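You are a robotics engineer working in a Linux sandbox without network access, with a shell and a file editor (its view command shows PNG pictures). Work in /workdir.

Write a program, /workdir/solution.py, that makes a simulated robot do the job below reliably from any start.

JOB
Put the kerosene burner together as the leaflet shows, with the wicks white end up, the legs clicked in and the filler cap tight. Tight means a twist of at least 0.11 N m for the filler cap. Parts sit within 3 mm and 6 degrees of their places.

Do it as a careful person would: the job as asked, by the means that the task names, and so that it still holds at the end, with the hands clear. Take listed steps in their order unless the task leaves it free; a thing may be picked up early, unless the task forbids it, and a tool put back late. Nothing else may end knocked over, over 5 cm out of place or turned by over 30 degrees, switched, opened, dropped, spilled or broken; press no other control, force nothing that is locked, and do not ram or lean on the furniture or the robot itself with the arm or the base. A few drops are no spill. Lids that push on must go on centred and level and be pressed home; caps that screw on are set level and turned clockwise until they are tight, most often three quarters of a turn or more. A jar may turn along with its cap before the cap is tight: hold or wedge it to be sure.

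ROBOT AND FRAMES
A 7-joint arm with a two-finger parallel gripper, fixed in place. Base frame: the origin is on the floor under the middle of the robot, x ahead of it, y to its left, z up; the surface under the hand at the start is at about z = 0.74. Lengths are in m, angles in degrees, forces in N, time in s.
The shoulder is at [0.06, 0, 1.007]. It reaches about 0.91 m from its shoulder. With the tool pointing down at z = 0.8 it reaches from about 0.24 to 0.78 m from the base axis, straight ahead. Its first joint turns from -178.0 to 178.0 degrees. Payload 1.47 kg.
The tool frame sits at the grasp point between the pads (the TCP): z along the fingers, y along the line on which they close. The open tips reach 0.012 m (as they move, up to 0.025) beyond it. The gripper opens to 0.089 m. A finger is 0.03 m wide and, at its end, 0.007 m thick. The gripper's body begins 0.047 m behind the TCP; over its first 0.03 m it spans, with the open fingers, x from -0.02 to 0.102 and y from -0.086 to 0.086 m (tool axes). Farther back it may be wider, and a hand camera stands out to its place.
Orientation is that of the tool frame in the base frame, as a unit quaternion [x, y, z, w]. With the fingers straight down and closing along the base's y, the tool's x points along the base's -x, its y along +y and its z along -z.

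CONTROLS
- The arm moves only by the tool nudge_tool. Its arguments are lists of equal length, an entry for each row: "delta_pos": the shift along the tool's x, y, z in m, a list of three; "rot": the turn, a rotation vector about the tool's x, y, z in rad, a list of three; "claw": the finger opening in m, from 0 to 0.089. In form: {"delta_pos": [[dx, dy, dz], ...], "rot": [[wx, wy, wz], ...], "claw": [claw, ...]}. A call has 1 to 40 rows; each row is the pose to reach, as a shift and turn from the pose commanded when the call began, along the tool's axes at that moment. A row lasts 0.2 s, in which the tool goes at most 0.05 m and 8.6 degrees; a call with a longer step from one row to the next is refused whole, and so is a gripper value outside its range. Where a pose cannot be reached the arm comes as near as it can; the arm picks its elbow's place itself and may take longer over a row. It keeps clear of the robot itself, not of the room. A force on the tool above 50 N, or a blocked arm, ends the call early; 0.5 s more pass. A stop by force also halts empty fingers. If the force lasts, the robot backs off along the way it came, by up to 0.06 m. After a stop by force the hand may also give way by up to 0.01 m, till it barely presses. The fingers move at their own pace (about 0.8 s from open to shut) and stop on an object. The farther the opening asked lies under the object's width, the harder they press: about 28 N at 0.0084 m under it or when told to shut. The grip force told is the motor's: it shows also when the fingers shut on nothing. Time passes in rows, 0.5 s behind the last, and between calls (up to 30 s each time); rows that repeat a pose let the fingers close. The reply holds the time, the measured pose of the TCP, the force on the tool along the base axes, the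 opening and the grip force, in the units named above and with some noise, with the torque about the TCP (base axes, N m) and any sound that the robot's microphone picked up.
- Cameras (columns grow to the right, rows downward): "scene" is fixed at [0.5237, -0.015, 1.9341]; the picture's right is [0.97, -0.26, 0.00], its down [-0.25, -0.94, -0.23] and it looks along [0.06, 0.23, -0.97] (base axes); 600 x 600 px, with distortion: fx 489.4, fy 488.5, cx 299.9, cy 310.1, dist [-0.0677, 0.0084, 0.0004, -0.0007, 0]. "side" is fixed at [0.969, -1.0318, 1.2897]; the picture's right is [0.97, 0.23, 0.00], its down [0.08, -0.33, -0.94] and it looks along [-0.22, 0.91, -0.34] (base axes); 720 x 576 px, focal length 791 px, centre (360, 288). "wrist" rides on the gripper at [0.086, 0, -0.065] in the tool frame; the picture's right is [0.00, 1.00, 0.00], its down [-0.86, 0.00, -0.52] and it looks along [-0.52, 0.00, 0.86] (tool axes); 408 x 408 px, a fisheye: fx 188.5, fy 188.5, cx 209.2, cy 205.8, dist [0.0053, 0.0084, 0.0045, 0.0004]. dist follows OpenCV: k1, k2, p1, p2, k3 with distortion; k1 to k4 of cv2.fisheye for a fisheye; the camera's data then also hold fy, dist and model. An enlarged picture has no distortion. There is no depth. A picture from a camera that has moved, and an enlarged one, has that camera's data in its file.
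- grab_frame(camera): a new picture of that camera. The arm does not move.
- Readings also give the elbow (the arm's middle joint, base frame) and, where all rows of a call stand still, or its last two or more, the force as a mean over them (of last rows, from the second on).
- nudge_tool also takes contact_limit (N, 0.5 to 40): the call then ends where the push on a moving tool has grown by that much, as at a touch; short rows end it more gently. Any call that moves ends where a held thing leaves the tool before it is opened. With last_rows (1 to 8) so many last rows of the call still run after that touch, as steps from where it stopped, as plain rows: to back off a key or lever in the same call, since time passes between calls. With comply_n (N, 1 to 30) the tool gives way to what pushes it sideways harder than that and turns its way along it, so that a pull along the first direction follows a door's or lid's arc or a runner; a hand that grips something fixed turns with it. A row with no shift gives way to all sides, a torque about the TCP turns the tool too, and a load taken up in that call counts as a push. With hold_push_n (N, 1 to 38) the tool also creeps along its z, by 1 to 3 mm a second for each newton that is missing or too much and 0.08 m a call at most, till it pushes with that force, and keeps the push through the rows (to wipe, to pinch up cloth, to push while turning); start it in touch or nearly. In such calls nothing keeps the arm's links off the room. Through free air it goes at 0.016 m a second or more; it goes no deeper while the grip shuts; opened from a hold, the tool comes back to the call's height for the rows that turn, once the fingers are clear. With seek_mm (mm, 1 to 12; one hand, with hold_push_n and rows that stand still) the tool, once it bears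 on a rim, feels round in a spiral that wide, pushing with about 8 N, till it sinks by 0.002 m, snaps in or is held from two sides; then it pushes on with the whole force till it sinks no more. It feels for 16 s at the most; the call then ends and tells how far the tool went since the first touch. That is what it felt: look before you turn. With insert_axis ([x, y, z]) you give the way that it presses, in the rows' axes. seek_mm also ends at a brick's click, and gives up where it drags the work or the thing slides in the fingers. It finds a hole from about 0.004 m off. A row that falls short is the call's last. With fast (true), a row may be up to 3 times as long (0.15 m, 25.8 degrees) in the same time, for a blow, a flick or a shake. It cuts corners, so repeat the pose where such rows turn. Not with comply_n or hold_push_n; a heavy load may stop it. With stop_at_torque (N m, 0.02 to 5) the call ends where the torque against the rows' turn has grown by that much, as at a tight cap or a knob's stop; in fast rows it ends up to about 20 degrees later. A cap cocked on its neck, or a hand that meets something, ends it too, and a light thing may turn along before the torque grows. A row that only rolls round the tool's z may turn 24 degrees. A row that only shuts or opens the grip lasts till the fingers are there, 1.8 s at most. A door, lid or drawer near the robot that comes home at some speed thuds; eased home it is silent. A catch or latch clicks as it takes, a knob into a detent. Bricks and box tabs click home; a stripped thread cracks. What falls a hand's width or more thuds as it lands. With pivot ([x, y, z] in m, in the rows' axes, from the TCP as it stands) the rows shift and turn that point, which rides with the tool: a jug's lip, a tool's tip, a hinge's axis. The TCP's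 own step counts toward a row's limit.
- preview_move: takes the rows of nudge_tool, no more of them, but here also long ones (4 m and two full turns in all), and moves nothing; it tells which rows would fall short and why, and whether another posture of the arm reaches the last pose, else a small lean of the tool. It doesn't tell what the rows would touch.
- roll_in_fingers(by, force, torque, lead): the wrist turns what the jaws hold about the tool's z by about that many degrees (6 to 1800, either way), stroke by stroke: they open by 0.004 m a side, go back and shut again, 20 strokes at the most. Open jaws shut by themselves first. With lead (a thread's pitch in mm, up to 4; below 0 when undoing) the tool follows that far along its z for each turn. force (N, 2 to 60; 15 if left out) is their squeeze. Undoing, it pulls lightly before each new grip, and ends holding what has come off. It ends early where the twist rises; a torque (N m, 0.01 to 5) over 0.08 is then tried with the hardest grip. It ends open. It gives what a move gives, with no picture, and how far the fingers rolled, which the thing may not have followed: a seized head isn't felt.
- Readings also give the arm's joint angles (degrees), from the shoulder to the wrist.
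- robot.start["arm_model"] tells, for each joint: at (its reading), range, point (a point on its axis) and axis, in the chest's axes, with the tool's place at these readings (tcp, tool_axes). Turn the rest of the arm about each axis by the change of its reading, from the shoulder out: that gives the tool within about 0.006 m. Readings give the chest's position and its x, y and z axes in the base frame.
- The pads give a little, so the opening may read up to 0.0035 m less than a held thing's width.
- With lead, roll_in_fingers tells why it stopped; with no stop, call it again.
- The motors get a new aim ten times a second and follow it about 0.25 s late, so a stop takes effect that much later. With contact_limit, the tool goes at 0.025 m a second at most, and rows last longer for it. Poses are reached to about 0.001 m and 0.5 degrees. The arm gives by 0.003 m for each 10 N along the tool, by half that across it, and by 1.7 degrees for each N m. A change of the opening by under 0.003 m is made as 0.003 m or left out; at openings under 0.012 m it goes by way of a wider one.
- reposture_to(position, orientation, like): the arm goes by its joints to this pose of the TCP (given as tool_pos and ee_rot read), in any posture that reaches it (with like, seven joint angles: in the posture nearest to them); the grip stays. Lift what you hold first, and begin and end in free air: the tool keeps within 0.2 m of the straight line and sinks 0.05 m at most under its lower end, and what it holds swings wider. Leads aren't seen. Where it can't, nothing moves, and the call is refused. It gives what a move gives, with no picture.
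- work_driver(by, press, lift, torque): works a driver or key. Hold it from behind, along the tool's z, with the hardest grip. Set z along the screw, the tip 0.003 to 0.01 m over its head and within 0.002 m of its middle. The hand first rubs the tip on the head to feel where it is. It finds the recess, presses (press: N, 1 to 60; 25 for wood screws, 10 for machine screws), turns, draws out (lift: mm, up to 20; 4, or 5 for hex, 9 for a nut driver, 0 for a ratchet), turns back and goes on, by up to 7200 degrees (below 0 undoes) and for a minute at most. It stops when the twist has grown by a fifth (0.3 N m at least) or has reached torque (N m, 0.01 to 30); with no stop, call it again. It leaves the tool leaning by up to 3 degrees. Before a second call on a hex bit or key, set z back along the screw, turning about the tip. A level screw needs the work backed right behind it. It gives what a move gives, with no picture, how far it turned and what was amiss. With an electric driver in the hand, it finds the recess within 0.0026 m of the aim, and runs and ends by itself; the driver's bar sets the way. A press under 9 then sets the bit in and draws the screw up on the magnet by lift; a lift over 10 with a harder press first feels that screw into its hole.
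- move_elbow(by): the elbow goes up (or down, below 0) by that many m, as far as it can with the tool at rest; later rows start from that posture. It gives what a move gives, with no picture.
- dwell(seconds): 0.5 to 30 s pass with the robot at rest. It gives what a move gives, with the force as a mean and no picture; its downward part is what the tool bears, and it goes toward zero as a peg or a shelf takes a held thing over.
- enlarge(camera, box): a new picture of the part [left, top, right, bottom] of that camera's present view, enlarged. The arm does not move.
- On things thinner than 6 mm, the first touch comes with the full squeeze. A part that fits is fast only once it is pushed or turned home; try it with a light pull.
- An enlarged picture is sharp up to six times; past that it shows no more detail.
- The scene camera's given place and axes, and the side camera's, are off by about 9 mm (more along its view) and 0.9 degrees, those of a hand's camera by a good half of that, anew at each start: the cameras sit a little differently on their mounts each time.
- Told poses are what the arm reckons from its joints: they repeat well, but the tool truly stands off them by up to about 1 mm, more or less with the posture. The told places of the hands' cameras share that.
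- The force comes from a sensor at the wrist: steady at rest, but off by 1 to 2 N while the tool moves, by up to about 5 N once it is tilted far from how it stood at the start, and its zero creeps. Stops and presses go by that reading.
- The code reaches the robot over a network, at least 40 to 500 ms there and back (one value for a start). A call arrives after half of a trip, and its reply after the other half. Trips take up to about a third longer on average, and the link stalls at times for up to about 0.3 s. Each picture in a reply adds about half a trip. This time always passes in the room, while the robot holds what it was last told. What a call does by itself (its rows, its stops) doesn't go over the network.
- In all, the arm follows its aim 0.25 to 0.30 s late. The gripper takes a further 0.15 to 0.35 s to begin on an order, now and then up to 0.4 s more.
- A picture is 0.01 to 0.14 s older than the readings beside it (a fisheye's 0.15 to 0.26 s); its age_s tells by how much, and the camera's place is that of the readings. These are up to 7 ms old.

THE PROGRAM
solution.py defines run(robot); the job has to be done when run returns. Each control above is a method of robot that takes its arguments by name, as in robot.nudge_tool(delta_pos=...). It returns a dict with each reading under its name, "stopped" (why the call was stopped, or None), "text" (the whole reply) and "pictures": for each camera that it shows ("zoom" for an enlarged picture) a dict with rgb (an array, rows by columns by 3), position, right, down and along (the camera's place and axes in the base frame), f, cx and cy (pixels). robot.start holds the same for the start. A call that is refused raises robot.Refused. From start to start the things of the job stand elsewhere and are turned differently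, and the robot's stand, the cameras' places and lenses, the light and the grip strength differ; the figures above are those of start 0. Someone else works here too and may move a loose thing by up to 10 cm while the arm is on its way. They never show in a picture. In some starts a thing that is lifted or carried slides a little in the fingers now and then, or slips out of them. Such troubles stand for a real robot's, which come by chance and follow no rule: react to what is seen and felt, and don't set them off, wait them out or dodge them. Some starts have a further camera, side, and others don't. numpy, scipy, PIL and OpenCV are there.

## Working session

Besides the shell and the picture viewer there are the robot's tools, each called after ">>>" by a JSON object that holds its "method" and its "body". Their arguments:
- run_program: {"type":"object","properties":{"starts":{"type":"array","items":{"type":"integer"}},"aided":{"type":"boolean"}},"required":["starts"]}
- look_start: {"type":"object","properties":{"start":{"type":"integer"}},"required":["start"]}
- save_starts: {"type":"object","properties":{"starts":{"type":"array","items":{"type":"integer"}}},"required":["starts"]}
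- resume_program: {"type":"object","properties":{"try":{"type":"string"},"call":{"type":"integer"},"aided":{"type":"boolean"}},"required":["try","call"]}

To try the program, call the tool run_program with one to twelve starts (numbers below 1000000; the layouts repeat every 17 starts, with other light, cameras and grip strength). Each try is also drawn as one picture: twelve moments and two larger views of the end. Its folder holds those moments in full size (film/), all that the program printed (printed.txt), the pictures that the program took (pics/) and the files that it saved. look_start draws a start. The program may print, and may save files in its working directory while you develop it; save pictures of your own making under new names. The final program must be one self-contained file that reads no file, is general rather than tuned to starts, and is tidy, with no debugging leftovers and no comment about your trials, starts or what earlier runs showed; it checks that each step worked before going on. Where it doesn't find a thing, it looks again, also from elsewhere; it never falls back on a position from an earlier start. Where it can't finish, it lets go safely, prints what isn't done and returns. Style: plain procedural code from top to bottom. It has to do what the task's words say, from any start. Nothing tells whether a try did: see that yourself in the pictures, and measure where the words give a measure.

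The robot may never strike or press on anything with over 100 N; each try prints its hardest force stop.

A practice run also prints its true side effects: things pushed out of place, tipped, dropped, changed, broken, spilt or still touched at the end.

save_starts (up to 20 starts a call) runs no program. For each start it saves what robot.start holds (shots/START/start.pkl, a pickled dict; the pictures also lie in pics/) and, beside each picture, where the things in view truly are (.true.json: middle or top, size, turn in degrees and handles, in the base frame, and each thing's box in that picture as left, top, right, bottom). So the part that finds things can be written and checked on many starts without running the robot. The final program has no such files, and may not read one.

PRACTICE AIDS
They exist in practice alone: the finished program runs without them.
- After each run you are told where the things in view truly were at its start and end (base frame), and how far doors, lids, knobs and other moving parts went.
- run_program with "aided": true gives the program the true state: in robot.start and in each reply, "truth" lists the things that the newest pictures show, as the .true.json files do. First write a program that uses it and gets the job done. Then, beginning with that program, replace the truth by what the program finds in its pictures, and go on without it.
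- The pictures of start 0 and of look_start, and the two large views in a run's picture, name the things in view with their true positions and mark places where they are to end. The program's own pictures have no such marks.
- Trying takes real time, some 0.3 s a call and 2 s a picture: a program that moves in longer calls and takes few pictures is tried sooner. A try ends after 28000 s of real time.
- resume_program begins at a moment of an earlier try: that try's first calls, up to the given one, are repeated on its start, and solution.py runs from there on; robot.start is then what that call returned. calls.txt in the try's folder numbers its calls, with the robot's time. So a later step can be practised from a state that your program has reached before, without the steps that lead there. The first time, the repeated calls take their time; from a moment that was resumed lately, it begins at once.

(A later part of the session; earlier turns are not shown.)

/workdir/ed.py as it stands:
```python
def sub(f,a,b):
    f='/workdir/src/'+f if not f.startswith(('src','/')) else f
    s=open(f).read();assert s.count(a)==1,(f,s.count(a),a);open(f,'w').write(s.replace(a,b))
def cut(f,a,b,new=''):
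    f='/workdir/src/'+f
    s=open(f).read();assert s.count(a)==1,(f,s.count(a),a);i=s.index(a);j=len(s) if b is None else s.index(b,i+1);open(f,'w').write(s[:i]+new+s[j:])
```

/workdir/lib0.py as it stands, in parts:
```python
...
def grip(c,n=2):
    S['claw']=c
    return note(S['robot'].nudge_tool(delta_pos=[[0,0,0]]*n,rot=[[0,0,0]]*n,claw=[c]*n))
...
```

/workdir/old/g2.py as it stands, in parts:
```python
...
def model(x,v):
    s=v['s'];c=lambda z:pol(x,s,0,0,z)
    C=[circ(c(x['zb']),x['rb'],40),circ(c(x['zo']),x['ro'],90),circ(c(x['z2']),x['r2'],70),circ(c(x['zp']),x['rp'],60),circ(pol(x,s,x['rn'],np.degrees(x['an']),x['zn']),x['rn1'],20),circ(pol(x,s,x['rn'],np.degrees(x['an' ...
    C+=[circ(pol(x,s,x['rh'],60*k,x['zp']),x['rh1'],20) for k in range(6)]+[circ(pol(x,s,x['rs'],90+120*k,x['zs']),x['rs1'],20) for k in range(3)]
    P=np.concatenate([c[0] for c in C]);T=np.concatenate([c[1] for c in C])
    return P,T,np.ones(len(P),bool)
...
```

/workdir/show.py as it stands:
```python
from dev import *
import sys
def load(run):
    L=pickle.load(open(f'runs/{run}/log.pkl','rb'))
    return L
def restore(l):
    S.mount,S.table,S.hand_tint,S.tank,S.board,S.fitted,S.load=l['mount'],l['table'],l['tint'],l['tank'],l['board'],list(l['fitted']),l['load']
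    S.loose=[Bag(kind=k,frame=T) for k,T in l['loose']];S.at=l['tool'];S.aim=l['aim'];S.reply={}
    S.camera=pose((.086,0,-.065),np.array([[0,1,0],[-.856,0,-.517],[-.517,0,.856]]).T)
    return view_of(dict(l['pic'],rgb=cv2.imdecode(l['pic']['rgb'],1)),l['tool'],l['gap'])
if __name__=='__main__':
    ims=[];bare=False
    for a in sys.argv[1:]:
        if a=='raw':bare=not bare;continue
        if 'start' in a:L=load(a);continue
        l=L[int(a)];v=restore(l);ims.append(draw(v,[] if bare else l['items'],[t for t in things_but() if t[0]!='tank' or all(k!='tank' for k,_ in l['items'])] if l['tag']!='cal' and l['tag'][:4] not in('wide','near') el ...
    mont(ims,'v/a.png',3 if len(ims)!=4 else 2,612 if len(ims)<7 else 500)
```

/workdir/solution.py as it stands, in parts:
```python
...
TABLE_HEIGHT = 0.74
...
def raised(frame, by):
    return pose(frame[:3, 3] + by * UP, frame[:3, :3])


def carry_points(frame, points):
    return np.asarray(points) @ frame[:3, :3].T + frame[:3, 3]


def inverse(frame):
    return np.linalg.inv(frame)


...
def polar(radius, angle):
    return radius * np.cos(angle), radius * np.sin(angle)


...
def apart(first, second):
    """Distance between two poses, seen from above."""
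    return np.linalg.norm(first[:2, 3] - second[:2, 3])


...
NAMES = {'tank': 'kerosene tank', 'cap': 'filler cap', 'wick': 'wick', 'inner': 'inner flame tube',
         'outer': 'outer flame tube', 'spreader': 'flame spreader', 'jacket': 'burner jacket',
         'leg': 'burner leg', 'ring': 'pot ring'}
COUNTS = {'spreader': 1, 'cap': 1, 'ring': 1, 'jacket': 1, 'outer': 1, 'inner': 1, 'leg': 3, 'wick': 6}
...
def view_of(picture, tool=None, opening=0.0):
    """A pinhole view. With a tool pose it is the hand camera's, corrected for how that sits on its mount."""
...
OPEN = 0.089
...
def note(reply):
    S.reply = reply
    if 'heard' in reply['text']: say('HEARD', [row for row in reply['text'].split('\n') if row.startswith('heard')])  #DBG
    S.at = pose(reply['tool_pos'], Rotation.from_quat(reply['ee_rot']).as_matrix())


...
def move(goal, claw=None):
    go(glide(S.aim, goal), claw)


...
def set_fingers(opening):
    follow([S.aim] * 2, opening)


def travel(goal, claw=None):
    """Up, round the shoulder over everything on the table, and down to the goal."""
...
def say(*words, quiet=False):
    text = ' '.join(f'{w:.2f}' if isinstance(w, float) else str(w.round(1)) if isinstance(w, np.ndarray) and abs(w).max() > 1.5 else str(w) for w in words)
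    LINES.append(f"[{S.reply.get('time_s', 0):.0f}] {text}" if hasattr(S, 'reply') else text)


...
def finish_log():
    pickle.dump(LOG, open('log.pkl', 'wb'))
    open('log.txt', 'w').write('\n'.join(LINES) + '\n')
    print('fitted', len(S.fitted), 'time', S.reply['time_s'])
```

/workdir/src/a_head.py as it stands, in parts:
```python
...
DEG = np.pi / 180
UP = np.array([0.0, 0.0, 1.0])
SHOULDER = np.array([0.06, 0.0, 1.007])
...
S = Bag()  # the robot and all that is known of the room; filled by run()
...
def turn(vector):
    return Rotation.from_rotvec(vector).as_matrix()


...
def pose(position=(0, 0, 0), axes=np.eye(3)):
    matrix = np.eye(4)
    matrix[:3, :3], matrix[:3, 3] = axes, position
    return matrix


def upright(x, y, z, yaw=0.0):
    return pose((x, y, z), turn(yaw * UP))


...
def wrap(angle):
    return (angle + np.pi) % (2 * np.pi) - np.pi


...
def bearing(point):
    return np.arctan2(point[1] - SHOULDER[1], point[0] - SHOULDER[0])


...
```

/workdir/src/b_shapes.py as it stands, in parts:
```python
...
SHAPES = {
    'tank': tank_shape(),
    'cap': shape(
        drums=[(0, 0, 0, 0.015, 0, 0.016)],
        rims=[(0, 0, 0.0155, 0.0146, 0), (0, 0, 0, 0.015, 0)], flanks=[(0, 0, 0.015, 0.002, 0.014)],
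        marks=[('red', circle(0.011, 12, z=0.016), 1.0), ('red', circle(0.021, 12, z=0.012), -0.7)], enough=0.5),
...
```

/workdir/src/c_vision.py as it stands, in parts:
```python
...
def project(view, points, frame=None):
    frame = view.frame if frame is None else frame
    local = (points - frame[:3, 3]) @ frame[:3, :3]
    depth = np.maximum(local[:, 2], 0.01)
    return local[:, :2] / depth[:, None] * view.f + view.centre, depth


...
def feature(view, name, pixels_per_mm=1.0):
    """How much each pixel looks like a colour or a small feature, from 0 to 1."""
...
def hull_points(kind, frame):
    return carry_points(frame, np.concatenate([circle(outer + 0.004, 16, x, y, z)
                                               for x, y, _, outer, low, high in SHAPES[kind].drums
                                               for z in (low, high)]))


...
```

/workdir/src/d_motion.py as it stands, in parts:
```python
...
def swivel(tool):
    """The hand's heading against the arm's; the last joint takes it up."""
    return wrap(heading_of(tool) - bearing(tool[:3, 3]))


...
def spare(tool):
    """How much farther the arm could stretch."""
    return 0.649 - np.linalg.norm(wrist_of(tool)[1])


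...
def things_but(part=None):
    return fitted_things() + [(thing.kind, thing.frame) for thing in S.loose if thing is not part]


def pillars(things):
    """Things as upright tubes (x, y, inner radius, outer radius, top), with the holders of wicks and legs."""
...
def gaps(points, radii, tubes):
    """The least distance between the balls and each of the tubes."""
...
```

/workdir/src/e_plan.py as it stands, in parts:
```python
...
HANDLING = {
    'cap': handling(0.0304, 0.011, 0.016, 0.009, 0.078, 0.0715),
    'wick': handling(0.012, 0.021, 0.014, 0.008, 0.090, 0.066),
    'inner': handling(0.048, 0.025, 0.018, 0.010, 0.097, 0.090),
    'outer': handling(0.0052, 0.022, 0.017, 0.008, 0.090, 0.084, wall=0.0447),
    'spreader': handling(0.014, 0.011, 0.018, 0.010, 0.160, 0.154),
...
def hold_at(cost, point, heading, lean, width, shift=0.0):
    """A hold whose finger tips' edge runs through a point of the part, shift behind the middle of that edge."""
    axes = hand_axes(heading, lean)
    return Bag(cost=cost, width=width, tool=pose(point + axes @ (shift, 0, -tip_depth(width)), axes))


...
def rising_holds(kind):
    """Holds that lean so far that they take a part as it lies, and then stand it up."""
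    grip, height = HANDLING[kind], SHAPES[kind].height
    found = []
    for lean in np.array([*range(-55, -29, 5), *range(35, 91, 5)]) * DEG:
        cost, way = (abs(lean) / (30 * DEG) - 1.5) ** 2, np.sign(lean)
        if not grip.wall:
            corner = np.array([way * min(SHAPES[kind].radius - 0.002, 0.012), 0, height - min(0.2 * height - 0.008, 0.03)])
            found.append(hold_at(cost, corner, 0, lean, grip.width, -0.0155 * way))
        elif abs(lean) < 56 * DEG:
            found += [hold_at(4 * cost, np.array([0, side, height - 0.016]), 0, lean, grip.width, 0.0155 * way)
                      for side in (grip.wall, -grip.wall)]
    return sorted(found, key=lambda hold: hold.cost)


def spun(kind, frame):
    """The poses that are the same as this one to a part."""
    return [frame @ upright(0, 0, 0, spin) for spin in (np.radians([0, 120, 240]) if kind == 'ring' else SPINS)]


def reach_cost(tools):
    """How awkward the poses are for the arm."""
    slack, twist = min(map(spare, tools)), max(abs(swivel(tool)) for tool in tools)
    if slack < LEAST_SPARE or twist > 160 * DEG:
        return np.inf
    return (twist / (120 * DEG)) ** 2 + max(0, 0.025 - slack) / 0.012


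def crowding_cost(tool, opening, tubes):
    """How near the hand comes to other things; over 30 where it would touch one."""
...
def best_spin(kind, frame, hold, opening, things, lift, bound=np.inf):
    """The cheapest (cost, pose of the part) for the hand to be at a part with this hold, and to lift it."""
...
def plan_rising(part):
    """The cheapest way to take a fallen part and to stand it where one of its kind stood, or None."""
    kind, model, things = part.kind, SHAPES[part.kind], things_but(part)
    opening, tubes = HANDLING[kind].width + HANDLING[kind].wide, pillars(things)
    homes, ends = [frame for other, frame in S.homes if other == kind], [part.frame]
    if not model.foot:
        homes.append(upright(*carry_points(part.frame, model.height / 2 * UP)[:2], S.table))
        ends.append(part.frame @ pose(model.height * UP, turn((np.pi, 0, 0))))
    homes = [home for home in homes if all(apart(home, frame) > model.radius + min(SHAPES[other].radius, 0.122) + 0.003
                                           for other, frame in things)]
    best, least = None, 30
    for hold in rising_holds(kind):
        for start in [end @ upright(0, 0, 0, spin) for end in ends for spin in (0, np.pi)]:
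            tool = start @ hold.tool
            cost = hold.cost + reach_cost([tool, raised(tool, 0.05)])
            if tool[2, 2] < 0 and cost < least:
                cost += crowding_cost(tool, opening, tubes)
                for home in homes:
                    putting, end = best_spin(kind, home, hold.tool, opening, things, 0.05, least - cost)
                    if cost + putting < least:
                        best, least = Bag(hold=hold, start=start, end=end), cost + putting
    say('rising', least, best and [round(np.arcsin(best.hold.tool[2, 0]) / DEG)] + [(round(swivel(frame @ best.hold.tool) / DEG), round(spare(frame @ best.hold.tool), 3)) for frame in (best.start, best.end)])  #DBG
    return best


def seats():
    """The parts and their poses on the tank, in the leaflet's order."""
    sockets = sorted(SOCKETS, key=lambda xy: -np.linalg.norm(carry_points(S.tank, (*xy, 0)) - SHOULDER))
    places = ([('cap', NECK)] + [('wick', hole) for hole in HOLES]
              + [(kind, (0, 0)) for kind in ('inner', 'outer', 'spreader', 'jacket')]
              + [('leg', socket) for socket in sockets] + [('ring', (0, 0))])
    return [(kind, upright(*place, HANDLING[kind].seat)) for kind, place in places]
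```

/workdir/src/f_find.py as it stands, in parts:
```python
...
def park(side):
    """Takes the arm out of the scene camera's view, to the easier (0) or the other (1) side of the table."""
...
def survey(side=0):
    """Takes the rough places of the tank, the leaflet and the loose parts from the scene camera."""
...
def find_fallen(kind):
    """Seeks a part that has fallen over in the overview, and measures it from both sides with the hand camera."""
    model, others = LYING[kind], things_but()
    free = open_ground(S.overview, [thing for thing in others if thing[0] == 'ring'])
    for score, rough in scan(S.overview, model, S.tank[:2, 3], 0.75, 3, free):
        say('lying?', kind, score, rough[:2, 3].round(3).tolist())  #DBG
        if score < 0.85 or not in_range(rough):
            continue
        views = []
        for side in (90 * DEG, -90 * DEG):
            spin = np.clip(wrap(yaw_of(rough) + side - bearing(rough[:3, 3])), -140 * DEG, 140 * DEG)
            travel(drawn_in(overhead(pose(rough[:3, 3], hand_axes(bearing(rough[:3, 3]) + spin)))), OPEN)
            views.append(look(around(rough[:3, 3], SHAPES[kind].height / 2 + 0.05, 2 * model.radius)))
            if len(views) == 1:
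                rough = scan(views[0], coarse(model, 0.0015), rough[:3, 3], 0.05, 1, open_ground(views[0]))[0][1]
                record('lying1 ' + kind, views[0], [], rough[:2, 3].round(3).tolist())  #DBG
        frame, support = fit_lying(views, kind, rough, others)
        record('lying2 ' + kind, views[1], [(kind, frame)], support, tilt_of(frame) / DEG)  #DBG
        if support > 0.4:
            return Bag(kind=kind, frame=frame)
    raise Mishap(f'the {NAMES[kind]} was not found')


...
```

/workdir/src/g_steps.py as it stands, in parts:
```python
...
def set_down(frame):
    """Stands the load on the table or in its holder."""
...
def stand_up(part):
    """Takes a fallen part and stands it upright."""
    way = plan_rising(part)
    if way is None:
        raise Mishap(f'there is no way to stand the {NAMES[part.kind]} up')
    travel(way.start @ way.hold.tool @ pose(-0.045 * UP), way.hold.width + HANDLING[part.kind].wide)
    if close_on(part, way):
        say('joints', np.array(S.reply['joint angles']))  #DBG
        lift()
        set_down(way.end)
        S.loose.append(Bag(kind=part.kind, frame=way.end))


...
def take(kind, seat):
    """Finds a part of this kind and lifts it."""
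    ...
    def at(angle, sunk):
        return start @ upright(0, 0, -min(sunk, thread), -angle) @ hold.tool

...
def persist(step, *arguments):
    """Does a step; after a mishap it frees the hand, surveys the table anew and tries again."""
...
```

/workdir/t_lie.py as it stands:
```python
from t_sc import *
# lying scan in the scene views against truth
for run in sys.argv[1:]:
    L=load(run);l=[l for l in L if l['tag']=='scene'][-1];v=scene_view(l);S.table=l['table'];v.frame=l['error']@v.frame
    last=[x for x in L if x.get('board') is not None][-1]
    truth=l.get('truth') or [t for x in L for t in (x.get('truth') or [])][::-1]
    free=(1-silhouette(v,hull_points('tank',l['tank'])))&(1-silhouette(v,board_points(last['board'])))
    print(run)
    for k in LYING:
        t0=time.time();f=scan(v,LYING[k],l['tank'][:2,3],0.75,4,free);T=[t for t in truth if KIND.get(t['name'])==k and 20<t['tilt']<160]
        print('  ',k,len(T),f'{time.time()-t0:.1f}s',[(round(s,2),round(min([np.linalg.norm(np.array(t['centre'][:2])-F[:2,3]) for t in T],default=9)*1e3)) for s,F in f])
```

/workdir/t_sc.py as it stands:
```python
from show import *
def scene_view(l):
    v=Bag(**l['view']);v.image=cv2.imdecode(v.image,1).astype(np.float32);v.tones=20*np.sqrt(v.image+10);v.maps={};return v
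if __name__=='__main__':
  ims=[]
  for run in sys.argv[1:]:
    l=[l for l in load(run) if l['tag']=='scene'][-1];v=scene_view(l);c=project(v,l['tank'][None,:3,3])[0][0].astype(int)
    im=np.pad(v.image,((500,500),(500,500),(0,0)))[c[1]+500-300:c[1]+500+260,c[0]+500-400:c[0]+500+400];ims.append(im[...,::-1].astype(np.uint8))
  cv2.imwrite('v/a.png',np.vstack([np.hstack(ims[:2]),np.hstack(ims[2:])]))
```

```bash
cd /workdir && cat > t_rise2.py <<'EOF'
from t_sc import *
rng=np.random.default_rng(0)
for run in sys.argv[1:]:
    L=load(run);l=[x for x in L if x['tag']=='wide cap'][0];restore(l);all_=list(S.loose);S.reply={'time_s':0}
    for k in ('inner','outer','jacket','leg','wick'):
        me=[t for t in all_ if t.kind==k];S.homes=[(k,t.frame) for t in me]
        gone={'wick':('cap','wick'),'inner':('cap','wick','inner'),'outer':('cap','wick','inner','outer'),'jacket':('cap','wick','inner','outer','jacket','spreader'),'leg':('cap','wick','inner','outer','jacket','spreader','leg')}[k]
        S.loose=[t for t in all_ if t.kind not in gone];n=0
        while n<5:
            m=SHAPES[k];c=me[0].frame[:2,3]+rng.normal(0,.06,2);yaw=rng.uniform(0,6.28);F=upright(*c,S.table+m.radius,yaw)@pose(axes=turn((0,np.pi/2,0)))@pose(-m.height/2*UP)
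            P=hull_points(k,F);g=gaps(P,np.zeros(len(P)),pillars(things_but())).min()
            if g<0.002:continue
            n+=1;w=plan_rising(Bag(kind=k,frame=F))
            if w or k=='wick':continue
            print(run,k,'r %.2f dir %.0f gap %.3f'%(np.linalg.norm(c-SHOULDER[:2]),wrap(yaw-bearing(c))/DEG,g))
            op=HANDLING[k].width+HANDLING[k].wide;tubes=pillars(things_but());row=[]
            for hold in sorted(rising_holds(k),key=lambda h:h.tool[2,0])[::2]:
                for start in [e@upright(0,0,0,s) for e in [F]+[F@pose(m.height*UP,turn((np.pi,0,0)))]*(not m.foot) for s in (0,np.pi)]:
                    tool=start@hold.tool
                    if tool[2,2]<0 and spare(tool)>0: row.append('%d:sw%d cr%.0f put%.0f'%(round(np.arcsin(np.clip(hold.tool[2,0],-1,1))/DEG),swivel(tool)/DEG,crowding_cost(tool,op,tubes),min(best_spin(k,h,hold.tool,op,things_but(),.05)[0] for _,h in S.homes)))
            print('    ',' | '.join(row))
EOF
python3 t_rise2.py 014_start47 014_start52 014_start55 014_start61
python3 - <<'EOF'
from t_sc import *
ims=[]
for run,k in (('013_start1','jacket'),('013_start4','outer'),('014_start54','inner')):
    L=load(run);l=[l for l in L if l['tag']=='scene'][-1];v=scene_view(l);S.table=l['table'];v.frame=l['error']@v.frame
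    truth=l.get('truth') or [t for x in L for t in (x.get('truth') or [])][::-1]
    t=[t for t in truth if KIND.get(t['name'])==k and 20<t['tilt']<160][0]
    u=project(v,np.array([t['centre']]))[0][0].astype(int);s=np.s_[u[1]-80:u[1]+80,u[0]-80:u[0]+80]
    ims.append(np.hstack([v.image[s][...,::-1]]+[np.dstack([feature(v,n)[s]*255]*3) for n in ('grey','pale','cool','wood')]))
cv2.imwrite('v/a.png',np.vstack(ims).astype(np.uint8))
EOF
```

```text
014_start47 inner r 0.71 dir 136 gap 0.003
     -55:sw-45 cr34 put0 | -45:sw-45 cr34 put0 | -35:sw-45 cr34 put0 | 35:sw134 crinf put0 | 45:sw134 crinf put0 | 55:sw134 cr34 put0 | 65:sw135 cr34 put0 | 75:sw135 cr34 put0 | 85:sw135 cr34 put0
014_start47 jacket r 0.75 dir -88 gap 0.283
     50:sw87 cr0 put0 | 55:sw87 cr0 put0
014_start47 jacket r 0.86 dir 83 gap 0.287
     
014_start47 leg r 0.73 dir 29 gap 0.043
     
014_start47 leg r 0.66 dir 43 gap 0.004
     85:sw41 cr39 put0
014_start47 leg r 0.69 dir -40 gap 0.006
     
014_start52 leg r 0.60 dir 53 gap 0.007
     65:sw50 cr43 put0 | 75:sw50 cr40 put0 | 85:sw50 cr39 put0
014_start55 inner r 0.74 dir -174 gap 0.046
     -55:sw6 cr34 put0 | -45:sw6 cr34 put0 | -35:sw6 cr34 put0 | 35:sw-173 crinf put0 | 45:sw-173 crinf put0 | 55:sw-173 cr34 put0 | 65:sw-173 cr34 put0 | 75:sw-173 cr34 put0 | 85:sw-173 cr2 put0
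014_start55 outer r 0.88 dir 81 gap 0.165
     
014_start55 jacket r 0.78 dir 80 gap 0.179
     -55:sw84 cr0 put1 | -50:sw84 cr0 put0 | -45:sw84 cr0 put0 | -40:sw84 cr0 put0
014_start55 leg r 0.47 dir -90 gap 0.008
     -55:sw95 cr37 put0 | -45:sw96 cr39 put0 | -35:sw97 cr41 put0 | 35:sw-82 crinf put0 | 45:sw-83 crinf put0 | 55:sw-84 cr37 put0 | 65:sw-84 cr36 put0 | 75:sw-85 cr35 put0 | 85:sw-85 cr35 put0
014_start61 leg r 0.64 dir -50 gap 0.012
     75:sw-47 cr46 put0 | 85:sw-47 cr50 put0
014_start61 leg r 0.50 dir -69 gap 0.014
     -55:sw115 cr47 put0 | -45:sw116 cr44 put0 | -35:sw116 cr41 put0 | 35:sw-63 crinf put0 | 45:sw-63 crinf put0 | 55:sw-64 cr47 put0 | 65:sw-64 cr51 put0 | 75:sw-65 cr54 put0 | 85:sw-65 cr62 put0
```

View /workdir/v/a.png

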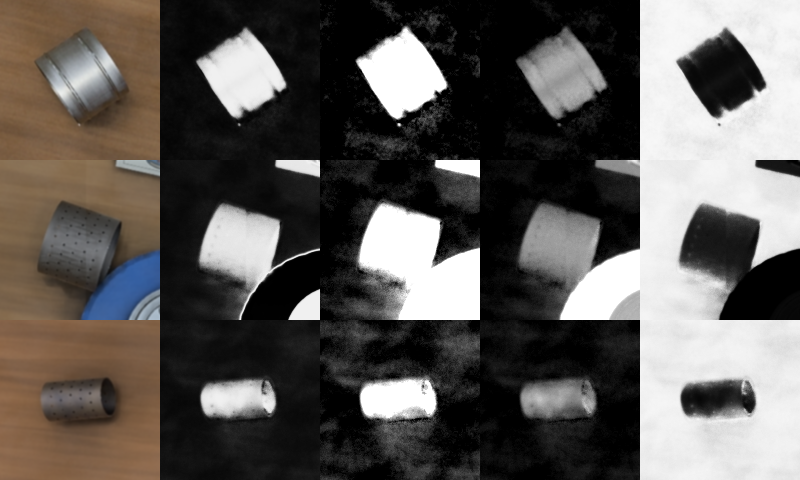

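```bash
cd /workdir && python3 - <<'EOF'
from ed import *
cut('e_plan.py', "    grip, height = HANDLING[kind], SHAPES[kind].height\n    found = []", "def spun(", '''    grip, model, found = HANDLING[kind], SHAPES[kind], []
    depths = {'wick': (0.003, -0.004), 'leg': (0.03, 0.015, 0.045, 0.06)}.get(kind, (0.012, 0.0))
    for lean in np.array([*range(-55, -29, 5), *range(35, 91, 5)]) * DEG:
        cost, way = (abs(lean) / (30 * DEG) - 1.5) ** 2, np.sign(lean)
        if not grip.wall:
            found += [hold_at(cost + rank / 2, np.array([way * min(model.radius - 0.002, 0.012), 0, model.height - depth]),
                              0, lean, grip.width, -0.0155 * way) for rank, depth in enumerate(depths)]
        elif abs(lean) < 56 * DEG:
            found += [hold_at(4 * cost, np.array([0, side, model.height - 0.016]), 0, lean, grip.width, 0.0155 * way)
                      for side in (grip.wall, -grip.wall)]
    return sorted(found, key=lambda hold: hold.cost)


''')
cut('e_plan.py', "    opening, tubes = HANDLING[kind].width + HANDLING[kind].wide, pillars(things)", "    say('rising'", '''    opening, tubes = HANDLING[kind].width + HANDLING[kind].release + 0.002, pillars(things)
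    homes, ends = [frame for other, frame in S.homes if other == kind], [part.frame]
    if not model.foot:
        homes.append(upright(*carry_points(part.frame, model.height / 2 * UP)[:2], S.table))
        ends.append(part.frame @ pose(model.height * UP, turn((np.pi, 0, 0))))
    homes = [home for home in homes if all(apart(home, frame) > model.radius + min(SHAPES[other].radius, 0.122) + 0.003
                                           for other, frame in things)]
    best, least = None, 30
    for hold in rising_holds(kind):
        taking = []
        for start in [frame for end in ends for frame in spun(kind, end)[::2]]:
            tool = start @ hold.tool
            cost = hold.cost + 4 * tool[2, 1] ** 2 + reach_cost([tool, raised(tool, 0.05)])
            if cost < least and tool[2, 2] < 0 and abs(tool[2, 1]) < (0.1 if model.foot else 0.75):
                taking.append((cost + crowding_cost(tool, opening, tubes), start))
        cost, start = min(taking, key=lambda pair: pair[0], default=(np.inf, None))
        for home in homes if cost < least else ():
            putting, end = best_spin(kind, home, hold.tool, opening, things, 0.05, least - cost)
            if cost + putting < least:
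                best, least = Bag(hold=hold, start=start, end=end, opening=opening), cost + putting
''')
sub('g_steps.py', "pose(-0.045 * UP), way.hold.width + HANDLING[part.kind].wide)", "pose(-0.045 * UP), way.opening)")
sub('f_find.py', "if score < 0.85 or", "if score < 0.72 or")
EOF
cat > x_topple.py <<'EOF'


def run(robot):
    vars(S).update(robot=robot, mount=np.eye(4), scene_error=np.eye(4), table=TABLE_HEIGHT, hand_tint=None,
                   tank=None, board=None, loose=[], fitted=[], homes=[], load=None, claw=OPEN, tight=False)
    note(robot.start)
    S.aim = S.at.copy()
    S.camera = inverse(S.at) @ view_of(robot.start['pictures']['wrist']).told
    rng = np.random.default_rng(int(S.at[0, 3] * 1e5))
    persist(learn_camera)
    seat = dict(seats())

    def state(kind):
        return [(np.round(t['centre'], 3).tolist(), t['tilt']) for t in robot.grab_frame(camera='scene')['truth']
                if t['name'].startswith(NAMES[kind]) and (t['tilt'] > 3 or COUNTS[kind] == 1)]

    for kind in ('inner', 'leg', 'outer', 'jacket', 'wick', 'leg'):
        try:
            survey()
            take(kind, seat[kind])
            move(raised(S.aim, 0.0 if kind in ('leg', 'wick') else 0.0))
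            load = S.at @ S.load[1]
            for _ in range(50):
                axis = np.array([*polar(1, rng.uniform(0, 6.28)), 0])
                spot = load[:3, 3] * (1, 1, 0) + (*rng.normal(0, 0.04, 2), S.table)
                want = pose(spot, turn(axis * (22 if SHAPES[kind].foot else 62 if kind != 'inner' else 45) * DEG) @ load[:3, :3])
                P = hull_points(kind, want)
                want = raised(want, S.table + (0.022 if SHAPES[kind].foot else 0.002) - P[:, 2].min())
                tool = want @ inverse(S.load[1])
                P = hull_points(kind, want)
                if (reach_cost([tool, raised(tool, 0.05)]) < 2 and crowding_cost(tool, S.way.hold.width + 0.02, pillars(things_but())) < 2
                        and abs(tool[2, 1]) < 0.7 and gaps(P, np.zeros(len(P)), pillars(things_but())).min() > 0.003):
                    break
            else:
                say('NO TOPPLE', kind)
                set_down(S.way.start)
                continue
            travel(tool)
            S.load = None
            set_fingers(S.way.hold.width + 0.03)
            move(S.aim @ pose(-0.03 * UP))
            survey()
            print('TOPPLED', kind, state(kind), end=' ')
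            say('TOPPLED', kind, state(kind))
            if COUNTS[kind] == 1:
                S.loose = [t for t in S.loose if t.kind != kind]
            else:
                S.loose = [t for t in S.loose if t.kind != kind] + [Bag(kind=kind, frame=f) for k, f in truth_standing(robot, kind)]
            stand_up(find_fallen(kind))
            park(0)
            print('->', state(kind))
            say('RESULT', kind, state(kind))
        except Mishap as m:
            print('MISHAP', m)
            say('MISHAP', m)
            if S.load:
                try:
                    set_down(S.way.start)
                except Mishap:
                    break
        except Exception:
            import traceback
            print(traceback.format_exc()[-800:])
            break
    finish_log()


def truth_standing(robot, kind):
    return [(kind, upright(*t['centre'][:2], t['foot_top_z'][0])) for t in robot.grab_frame(camera='scene')['truth']
            if t['name'].startswith(NAMES[kind]) and t['tilt'] < 5]
EOF
python3 t_rise.py 014_start47 014_start52 014_start55 014_start61; python3 build.py; cat x_topple.py >> solution.py
```

```text
014_start47 inner [-40, 50, -30, -45, -40] 0.4s | outer [-45, -40, -45, -45, -45] 0.2s | jacket [-45, 45, 45, 55, -45] 0.2s | leg [None, 85, -30, 65, 90] 0.1s | wick [-55, -55, -35, 85, None] 1.1s
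014_start52 inner [-30, -45, -35, -40, -30] 0.4s | outer [-45, -45, -45, -40, -45] 0.2s | jacket [-45, 45, -45, -45, -45] 0.2s | leg [None, -40, 50, 85, 50] 0.2s | wick [None, 65, None, 50, -45] 0.4s
014_start55 inner [-40, 80, -55, -40, -35] 0.3s | outer [-45, None, 50, 45, -45] 0.2s | jacket [45, 45, 45, -45, -45] 0.2s | leg [-45, -45, -45, 65, -45] 0.2s | wick [None, -45, None, 50, 65] 0.6s
014_start61 inner [-45, -45, 50, 50, -45] 0.2s | outer [45, 45, -45, -45, -45] 0.2s | jacket [-45, 45, -45, 45, -45] 0.2s | leg [75, None, -30, -40, None] 0.3s | wick [-40, 85, None, -50, 55] 0.5s
1759 lines
```

>>> {"method": "run_program", "body": {"starts": [1,3,4,8], "aided": true}}

```text
start 1: the program ran to its end; ended at 584 s after 272 calls; force stops 0; side effects: none; picture: runs/015_start1/film.png
truly, at the start (base frame, m): kerosene tank middle [0.465, 0.328, 0.788], turned 38.0 degrees; wick tube middle [0.162, 0.48, 0.771], turned -67.0 degrees; wick tube middle [0.179, 0.441, 0.771], turned -67.0 degrees; wick tube middle [0.195, 0.403, 0.771], turned -67.0 degrees; wick tube middle [0.2, 0.496, 0.771], turned -67.0 degrees; wick tube middle [0.217, 0.458, 0.771], turned -67.0 degrees; wick tube middle [0.234, 0.419, 0.771], turned -67.0 degrees; inner flame tube middle [0.263, 0.562, 0.775], turned 141.0 degrees; outer flame tube middle [0.386, 0.574, 0.778], turned -41.0 degrees; burner jacket middle [0.19, 0.71, 0.788], turned 0.0 degrees; flame spreader middle [0.707, -0.104, 0.752], turned -19.0 degrees; pot ring middle [0.781, 0.107, 0.756], turned -132.0 degrees; burner leg middle [0.548, 0.071, 0.813], turned -40.0 degrees; burner leg middle [0.587, 0.039, 0.813], turned -40.0 degrees; burner leg middle [0.625, 0.007, 0.813],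 turned -40.0 degrees; filler cap middle [0.719, 0.311, 0.748], turned 80.0 degrees
truly, at the end (base frame, m): kerosene tank middle [0.465, 0.328, 0.788], turned 38.0 degrees; wick tube middle [0.162, 0.48, 0.771], turned -67.0 degrees; wick tube middle [0.179, 0.441, 0.771], turned -67.0 degrees; wick tube middle [0.205, 0.454, 0.766], turned -7.0 degrees; wick tube middle [0.2, 0.497, 0.771], turned -67.0 degrees; wick tube middle [0.217, 0.458, 0.771], turned -67.0 degrees; wick tube middle [0.234, 0.419, 0.771], turned -67.0 degrees; inner flame tube middle [0.25, 0.553, 0.775], turned 38.0 degrees; outer flame tube middle [0.365, 0.598, 0.778], turned -116.0 degrees; burner jacket middle [0.135, 0.662, 0.788], turned -171.0 degrees; flame spreader middle [0.707, -0.104, 0.752], turned -19.0 degrees; pot ring middle [0.781, 0.107, 0.756], turned -133.0 degrees; burner leg middle [0.672, 0.123, 0.759], turned 104.0 degrees; burner leg middle [0.586, 0.041, 0.813], turned -40.0 degrees; burner leg middle [0.625, 0.009, 0.813], turned -40.0 degrees; filler cap middle [0.719, 0.311, 0.748], turned 80.0 degrees
TOPPLED inner [([0.259, 0.548, 0.766], 90)] -> [([0.259, 0.55, 0.775], 0)]
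TOPPLED leg [([0.445, 0.068, 0.747], 90)] -> []
TOPPLED outer [([0.365, 0.598, 0.778], 0)] MISHAP the outer flame tube was not found
TOPPLED jacket [([0.134, 0.659, 0.801], 90)] -> [([0.135, 0.662, 0.788], 0)]
TOPPLED wick [([0.105, 0.43, 0.746], 90)] MISHAP the wick slipped out of the fingers
TOPPLED leg [([0.672, 0.123, 0.759], 90)] MISHAP the burner leg was not found
fitted 0 time 583.5

start 3: the program ran to its end; ended at 711 s after 301 calls; force stops 0; side effects: none; picture: runs/015_start3/film.png
truly, at the start (base frame, m): kerosene tank middle [0.625, 0.26, 0.788], turned -53.0 degrees; wick tube middle [0.324, 0.35, 0.771], turned -40.0 degrees; wick tube middle [0.356, 0.323, 0.771], turned -40.0 degrees; wick tube middle [0.388, 0.296, 0.771], turned -40.0 degrees; wick tube middle [0.35, 0.382, 0.771], turned -40.0 degrees; wick tube middle [0.383, 0.355, 0.771], turned -40.0 degrees; wick tube middle [0.415, 0.328, 0.771], turned -40.0 degrees; inner flame tube middle [0.323, 0.549, 0.775], turned -19.0 degrees; outer flame tube middle [0.469, 0.436, 0.778], turned 52.0 degrees; burner jacket middle [0.512, 0.602, 0.788], turned 134.0 degrees; flame spreader middle [0.865, -0.17, 0.752], turned -33.0 degrees; pot ring middle [0.877, 0.088, 0.756], turned -40.0 degrees; burner leg middle [0.659, 0.023, 0.813], turned -33.0 degrees; burner leg middle [0.701, -0.004, 0.813], turned -33.0 degrees; burner leg middle [0.743, -0.031, 0.813], turned -33.0 degrees; filler cap middle [0.489, 0.124, 0.748], turned 172.0 degrees
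truly, at the end (base frame, m): kerosene tank middle [0.625, 0.26, 0.788], turned -53.0 degrees; wick tube middle [0.324, 0.348, 0.771], turned -110.0 degrees; wick tube middle [0.356, 0.323, 0.771], turned -40.0 degrees; wick tube middle [0.389, 0.296, 0.771], turned -40.0 degrees; wick tube middle [0.351, 0.382, 0.771], turned -40.0 degrees; wick tube middle [0.383, 0.355, 0.771], turned -40.0 degrees; wick tube middle [0.416, 0.328, 0.771], turned -40.0 degrees; inner flame tube middle [0.296, 0.537, 0.775], turned -16.0 degrees; outer flame tube middle [0.499, 0.42, 0.778], turned 48.0 degrees; burner jacket middle [0.475, 0.536, 0.788], turned 105.0 degrees; flame spreader middle [0.865, -0.17, 0.752], turned -33.0 degrees; pot ring middle [0.877, 0.088, 0.756], turned -40.0 degrees; burner leg middle [0.662, 0.026, 0.816], turned -72.0 degrees; burner leg middle [0.704, -0.003, 0.813], turned -34.0 degrees; burner leg middle [0.745, -0.031, 0.813], turned -34.0 degrees; filler cap middle [0.489, 0.124, 0.748], turned 172.0 degrees
TOPPLED inner [([0.296, 0.537, 0.766], 90)] -> [([0.296, 0.537, 0.775], 0)]
TOPPLED leg [([0.639, 0.095, 0.748], 90)] -> []
TOPPLED outer [([0.499, 0.42, 0.778], 0)] MISHAP the outer flame tube was not found
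TOPPLED jacket [([0.475, 0.536, 0.788], 0)] MISHAP the burner jacket was not found
TOPPLED wick [([0.309, 0.429, 0.746], 90)] -> []
TOPPLED leg [([0.713, 0.1, 0.748], 90)] -> [([0.662, 0.026, 0.816], 180)]
fitted 0 time 710.6

start 4: the program ran to its end; ended at 519 s after 247 calls; force stops 0; side effects: ks leg0 on the floor; picture: runs/015_start4/film.png
truly, at the start (base frame, m): kerosene tank middle [0.387, 0.375, 0.788], turned -37.0 degrees; wick tube middle [0.112, 0.513, 0.771], turned -38.0 degrees; wick tube middle [0.144, 0.487, 0.771], turned -38.0 degrees; wick tube middle [0.177, 0.461, 0.771], turned -38.0 degrees; wick tube middle [0.138, 0.546, 0.771], turned -38.0 degrees; wick tube middle [0.171, 0.52, 0.771], turned -38.0 degrees; wick tube middle [0.203, 0.494, 0.771], turned -38.0 degrees; inner flame tube middle [0.017, 0.59, 0.775], turned -151.0 degrees; outer flame tube middle [0.426, 0.684, 0.778], turned 93.0 degrees; burner jacket middle [0.131, 0.687, 0.788], turned -133.0 degrees; flame spreader middle [0.556, 0.023, 0.752], turned 145.0 degrees; pot ring middle [0.661, 0.205, 0.756], turned -45.0 degrees; burner leg middle [0.419, 0.144, 0.813], turned -38.0 degrees; burner leg middle [0.458, 0.114, 0.813], turned -38.0 degrees; burner leg middle [0.498, 0.083, 0.813], turned -38.0 degrees; filler cap middle [0.743, 0.062, 0.748], turned 85.0 degrees
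truly, at the end (base frame, m): 
TOPPLED inner [([0.085, 0.565, 0.766], 90)] -> []
TOPPLED leg [] MISHAP the burner leg was not found
MISHAP the outer flame tube slipped out of the fingers
TOPPLED jacket [] MISHAP the burner jacket was not found
TOPPLED wick [] MISHAP the wick was not found
TOPPLED leg [] -> []
fitted 0 time 519.1

start 8: the program ran to its end; ended at 725 s after 273 calls; force stops 0; side effects: ks wick0 on the floor; ks inner on the floor; ks leg1 on the floor; picture: runs/015_start8/film.png
truly, at the start (base frame, m): kerosene tank middle [0.526, 0.18, 0.788], turned -43.0 degrees; wick tube middle [0.302, 0.317, 0.771], turned -36.0 degrees; wick tube middle [0.336, 0.292, 0.771], turned -36.0 degrees; wick tube middle [0.37, 0.267, 0.771], turned -36.0 degrees; wick tube middle [0.327, 0.351, 0.771], turned -36.0 degrees; wick tube middle [0.361, 0.326, 0.771], turned -36.0 degrees; wick tube middle [0.395, 0.301, 0.771], turned -36.0 degrees; inner flame tube middle [0.266, 0.442, 0.775], turned -28.0 degrees; outer flame tube middle [0.587, 0.45, 0.778], turned 128.0 degrees; burner jacket middle [0.35, 0.616, 0.788], turned -164.0 degrees; flame spreader middle [0.782, -0.19, 0.752], turned 11.0 degrees; pot ring middle [0.832, 0.044, 0.756], turned 64.0 degrees; burner leg middle [0.574, -0.062, 0.813], turned -26.0 degrees; burner leg middle [0.619, -0.084, 0.813], turned -26.0 degrees; burner leg middle [0.664, -0.106, 0.813], turned -26.0 degrees; filler cap middle [0.429, 0.042, 0.748], turned -81.0 degrees
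truly, at the end (base frame, m): kerosene tank middle [0.526, 0.18, 0.788], turned -43.0 degrees; wick tube middle [-0.49, 0.96, 0.006], turned 48.0 degrees; wick tube middle [0.336, 0.292, 0.771], turned -36.0 degrees; wick tube middle [0.37, 0.267, 0.771], turned -36.0 degrees; wick tube middle [0.327, 0.351, 0.771], turned -37.0 degrees; wick tube middle [0.361, 0.326, 0.771], turned -36.0 degrees; wick tube middle [0.395, 0.301, 0.771], turned -36.0 degrees; inner flame tube middle [0.488, -0.098, 0.026], turned 54.0 degrees; outer flame tube middle [0.482, 0.351, 0.778], turned 84.0 degrees; burner jacket middle [0.238, 0.669, 0.788], turned -142.0 degrees; flame spreader middle [0.782, -0.19, 0.752], turned 11.0 degrees; pot ring middle [0.832, 0.044, 0.756], turned 64.0 degrees; burner leg middle [0.515, -0.036, 0.759], turned -121.0 degrees; burner leg middle [0.45, -0.21, 0.008], turned 132.0 degrees; burner leg middle [0.664, -0.106, 0.813], turned -26.0 degrees; filler cap middle [0.429, 0.042, 0.748], turned -81.0 degrees
TOPPLED inner [([0.217, 0.393, 0.766], 90)] MISHAP the inner flame tube slipped out of the fingers
TOPPLED leg [([0.609, -0.023, 0.761], 104)] -> [([0.515, -0.036, 0.759], 102)]
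TOPPLED outer [([0.483, 0.354, 0.788], 90)] -> [([0.482, 0.351, 0.778], 180)]
TOPPLED jacket [([0.238, 0.669, 0.788], 0)] MISHAP the burner jacket was not found
TOPPLED wick [([-0.49, 0.96, 0.006], 90)] MISHAP the wick was not found
TOPPLED leg [([0.515, -0.036, 0.759], 102), ([0.45, -0.21, 0.008], 90)] MISHAP the arm did not get where it was sent
fitted 0 time 724.6
```

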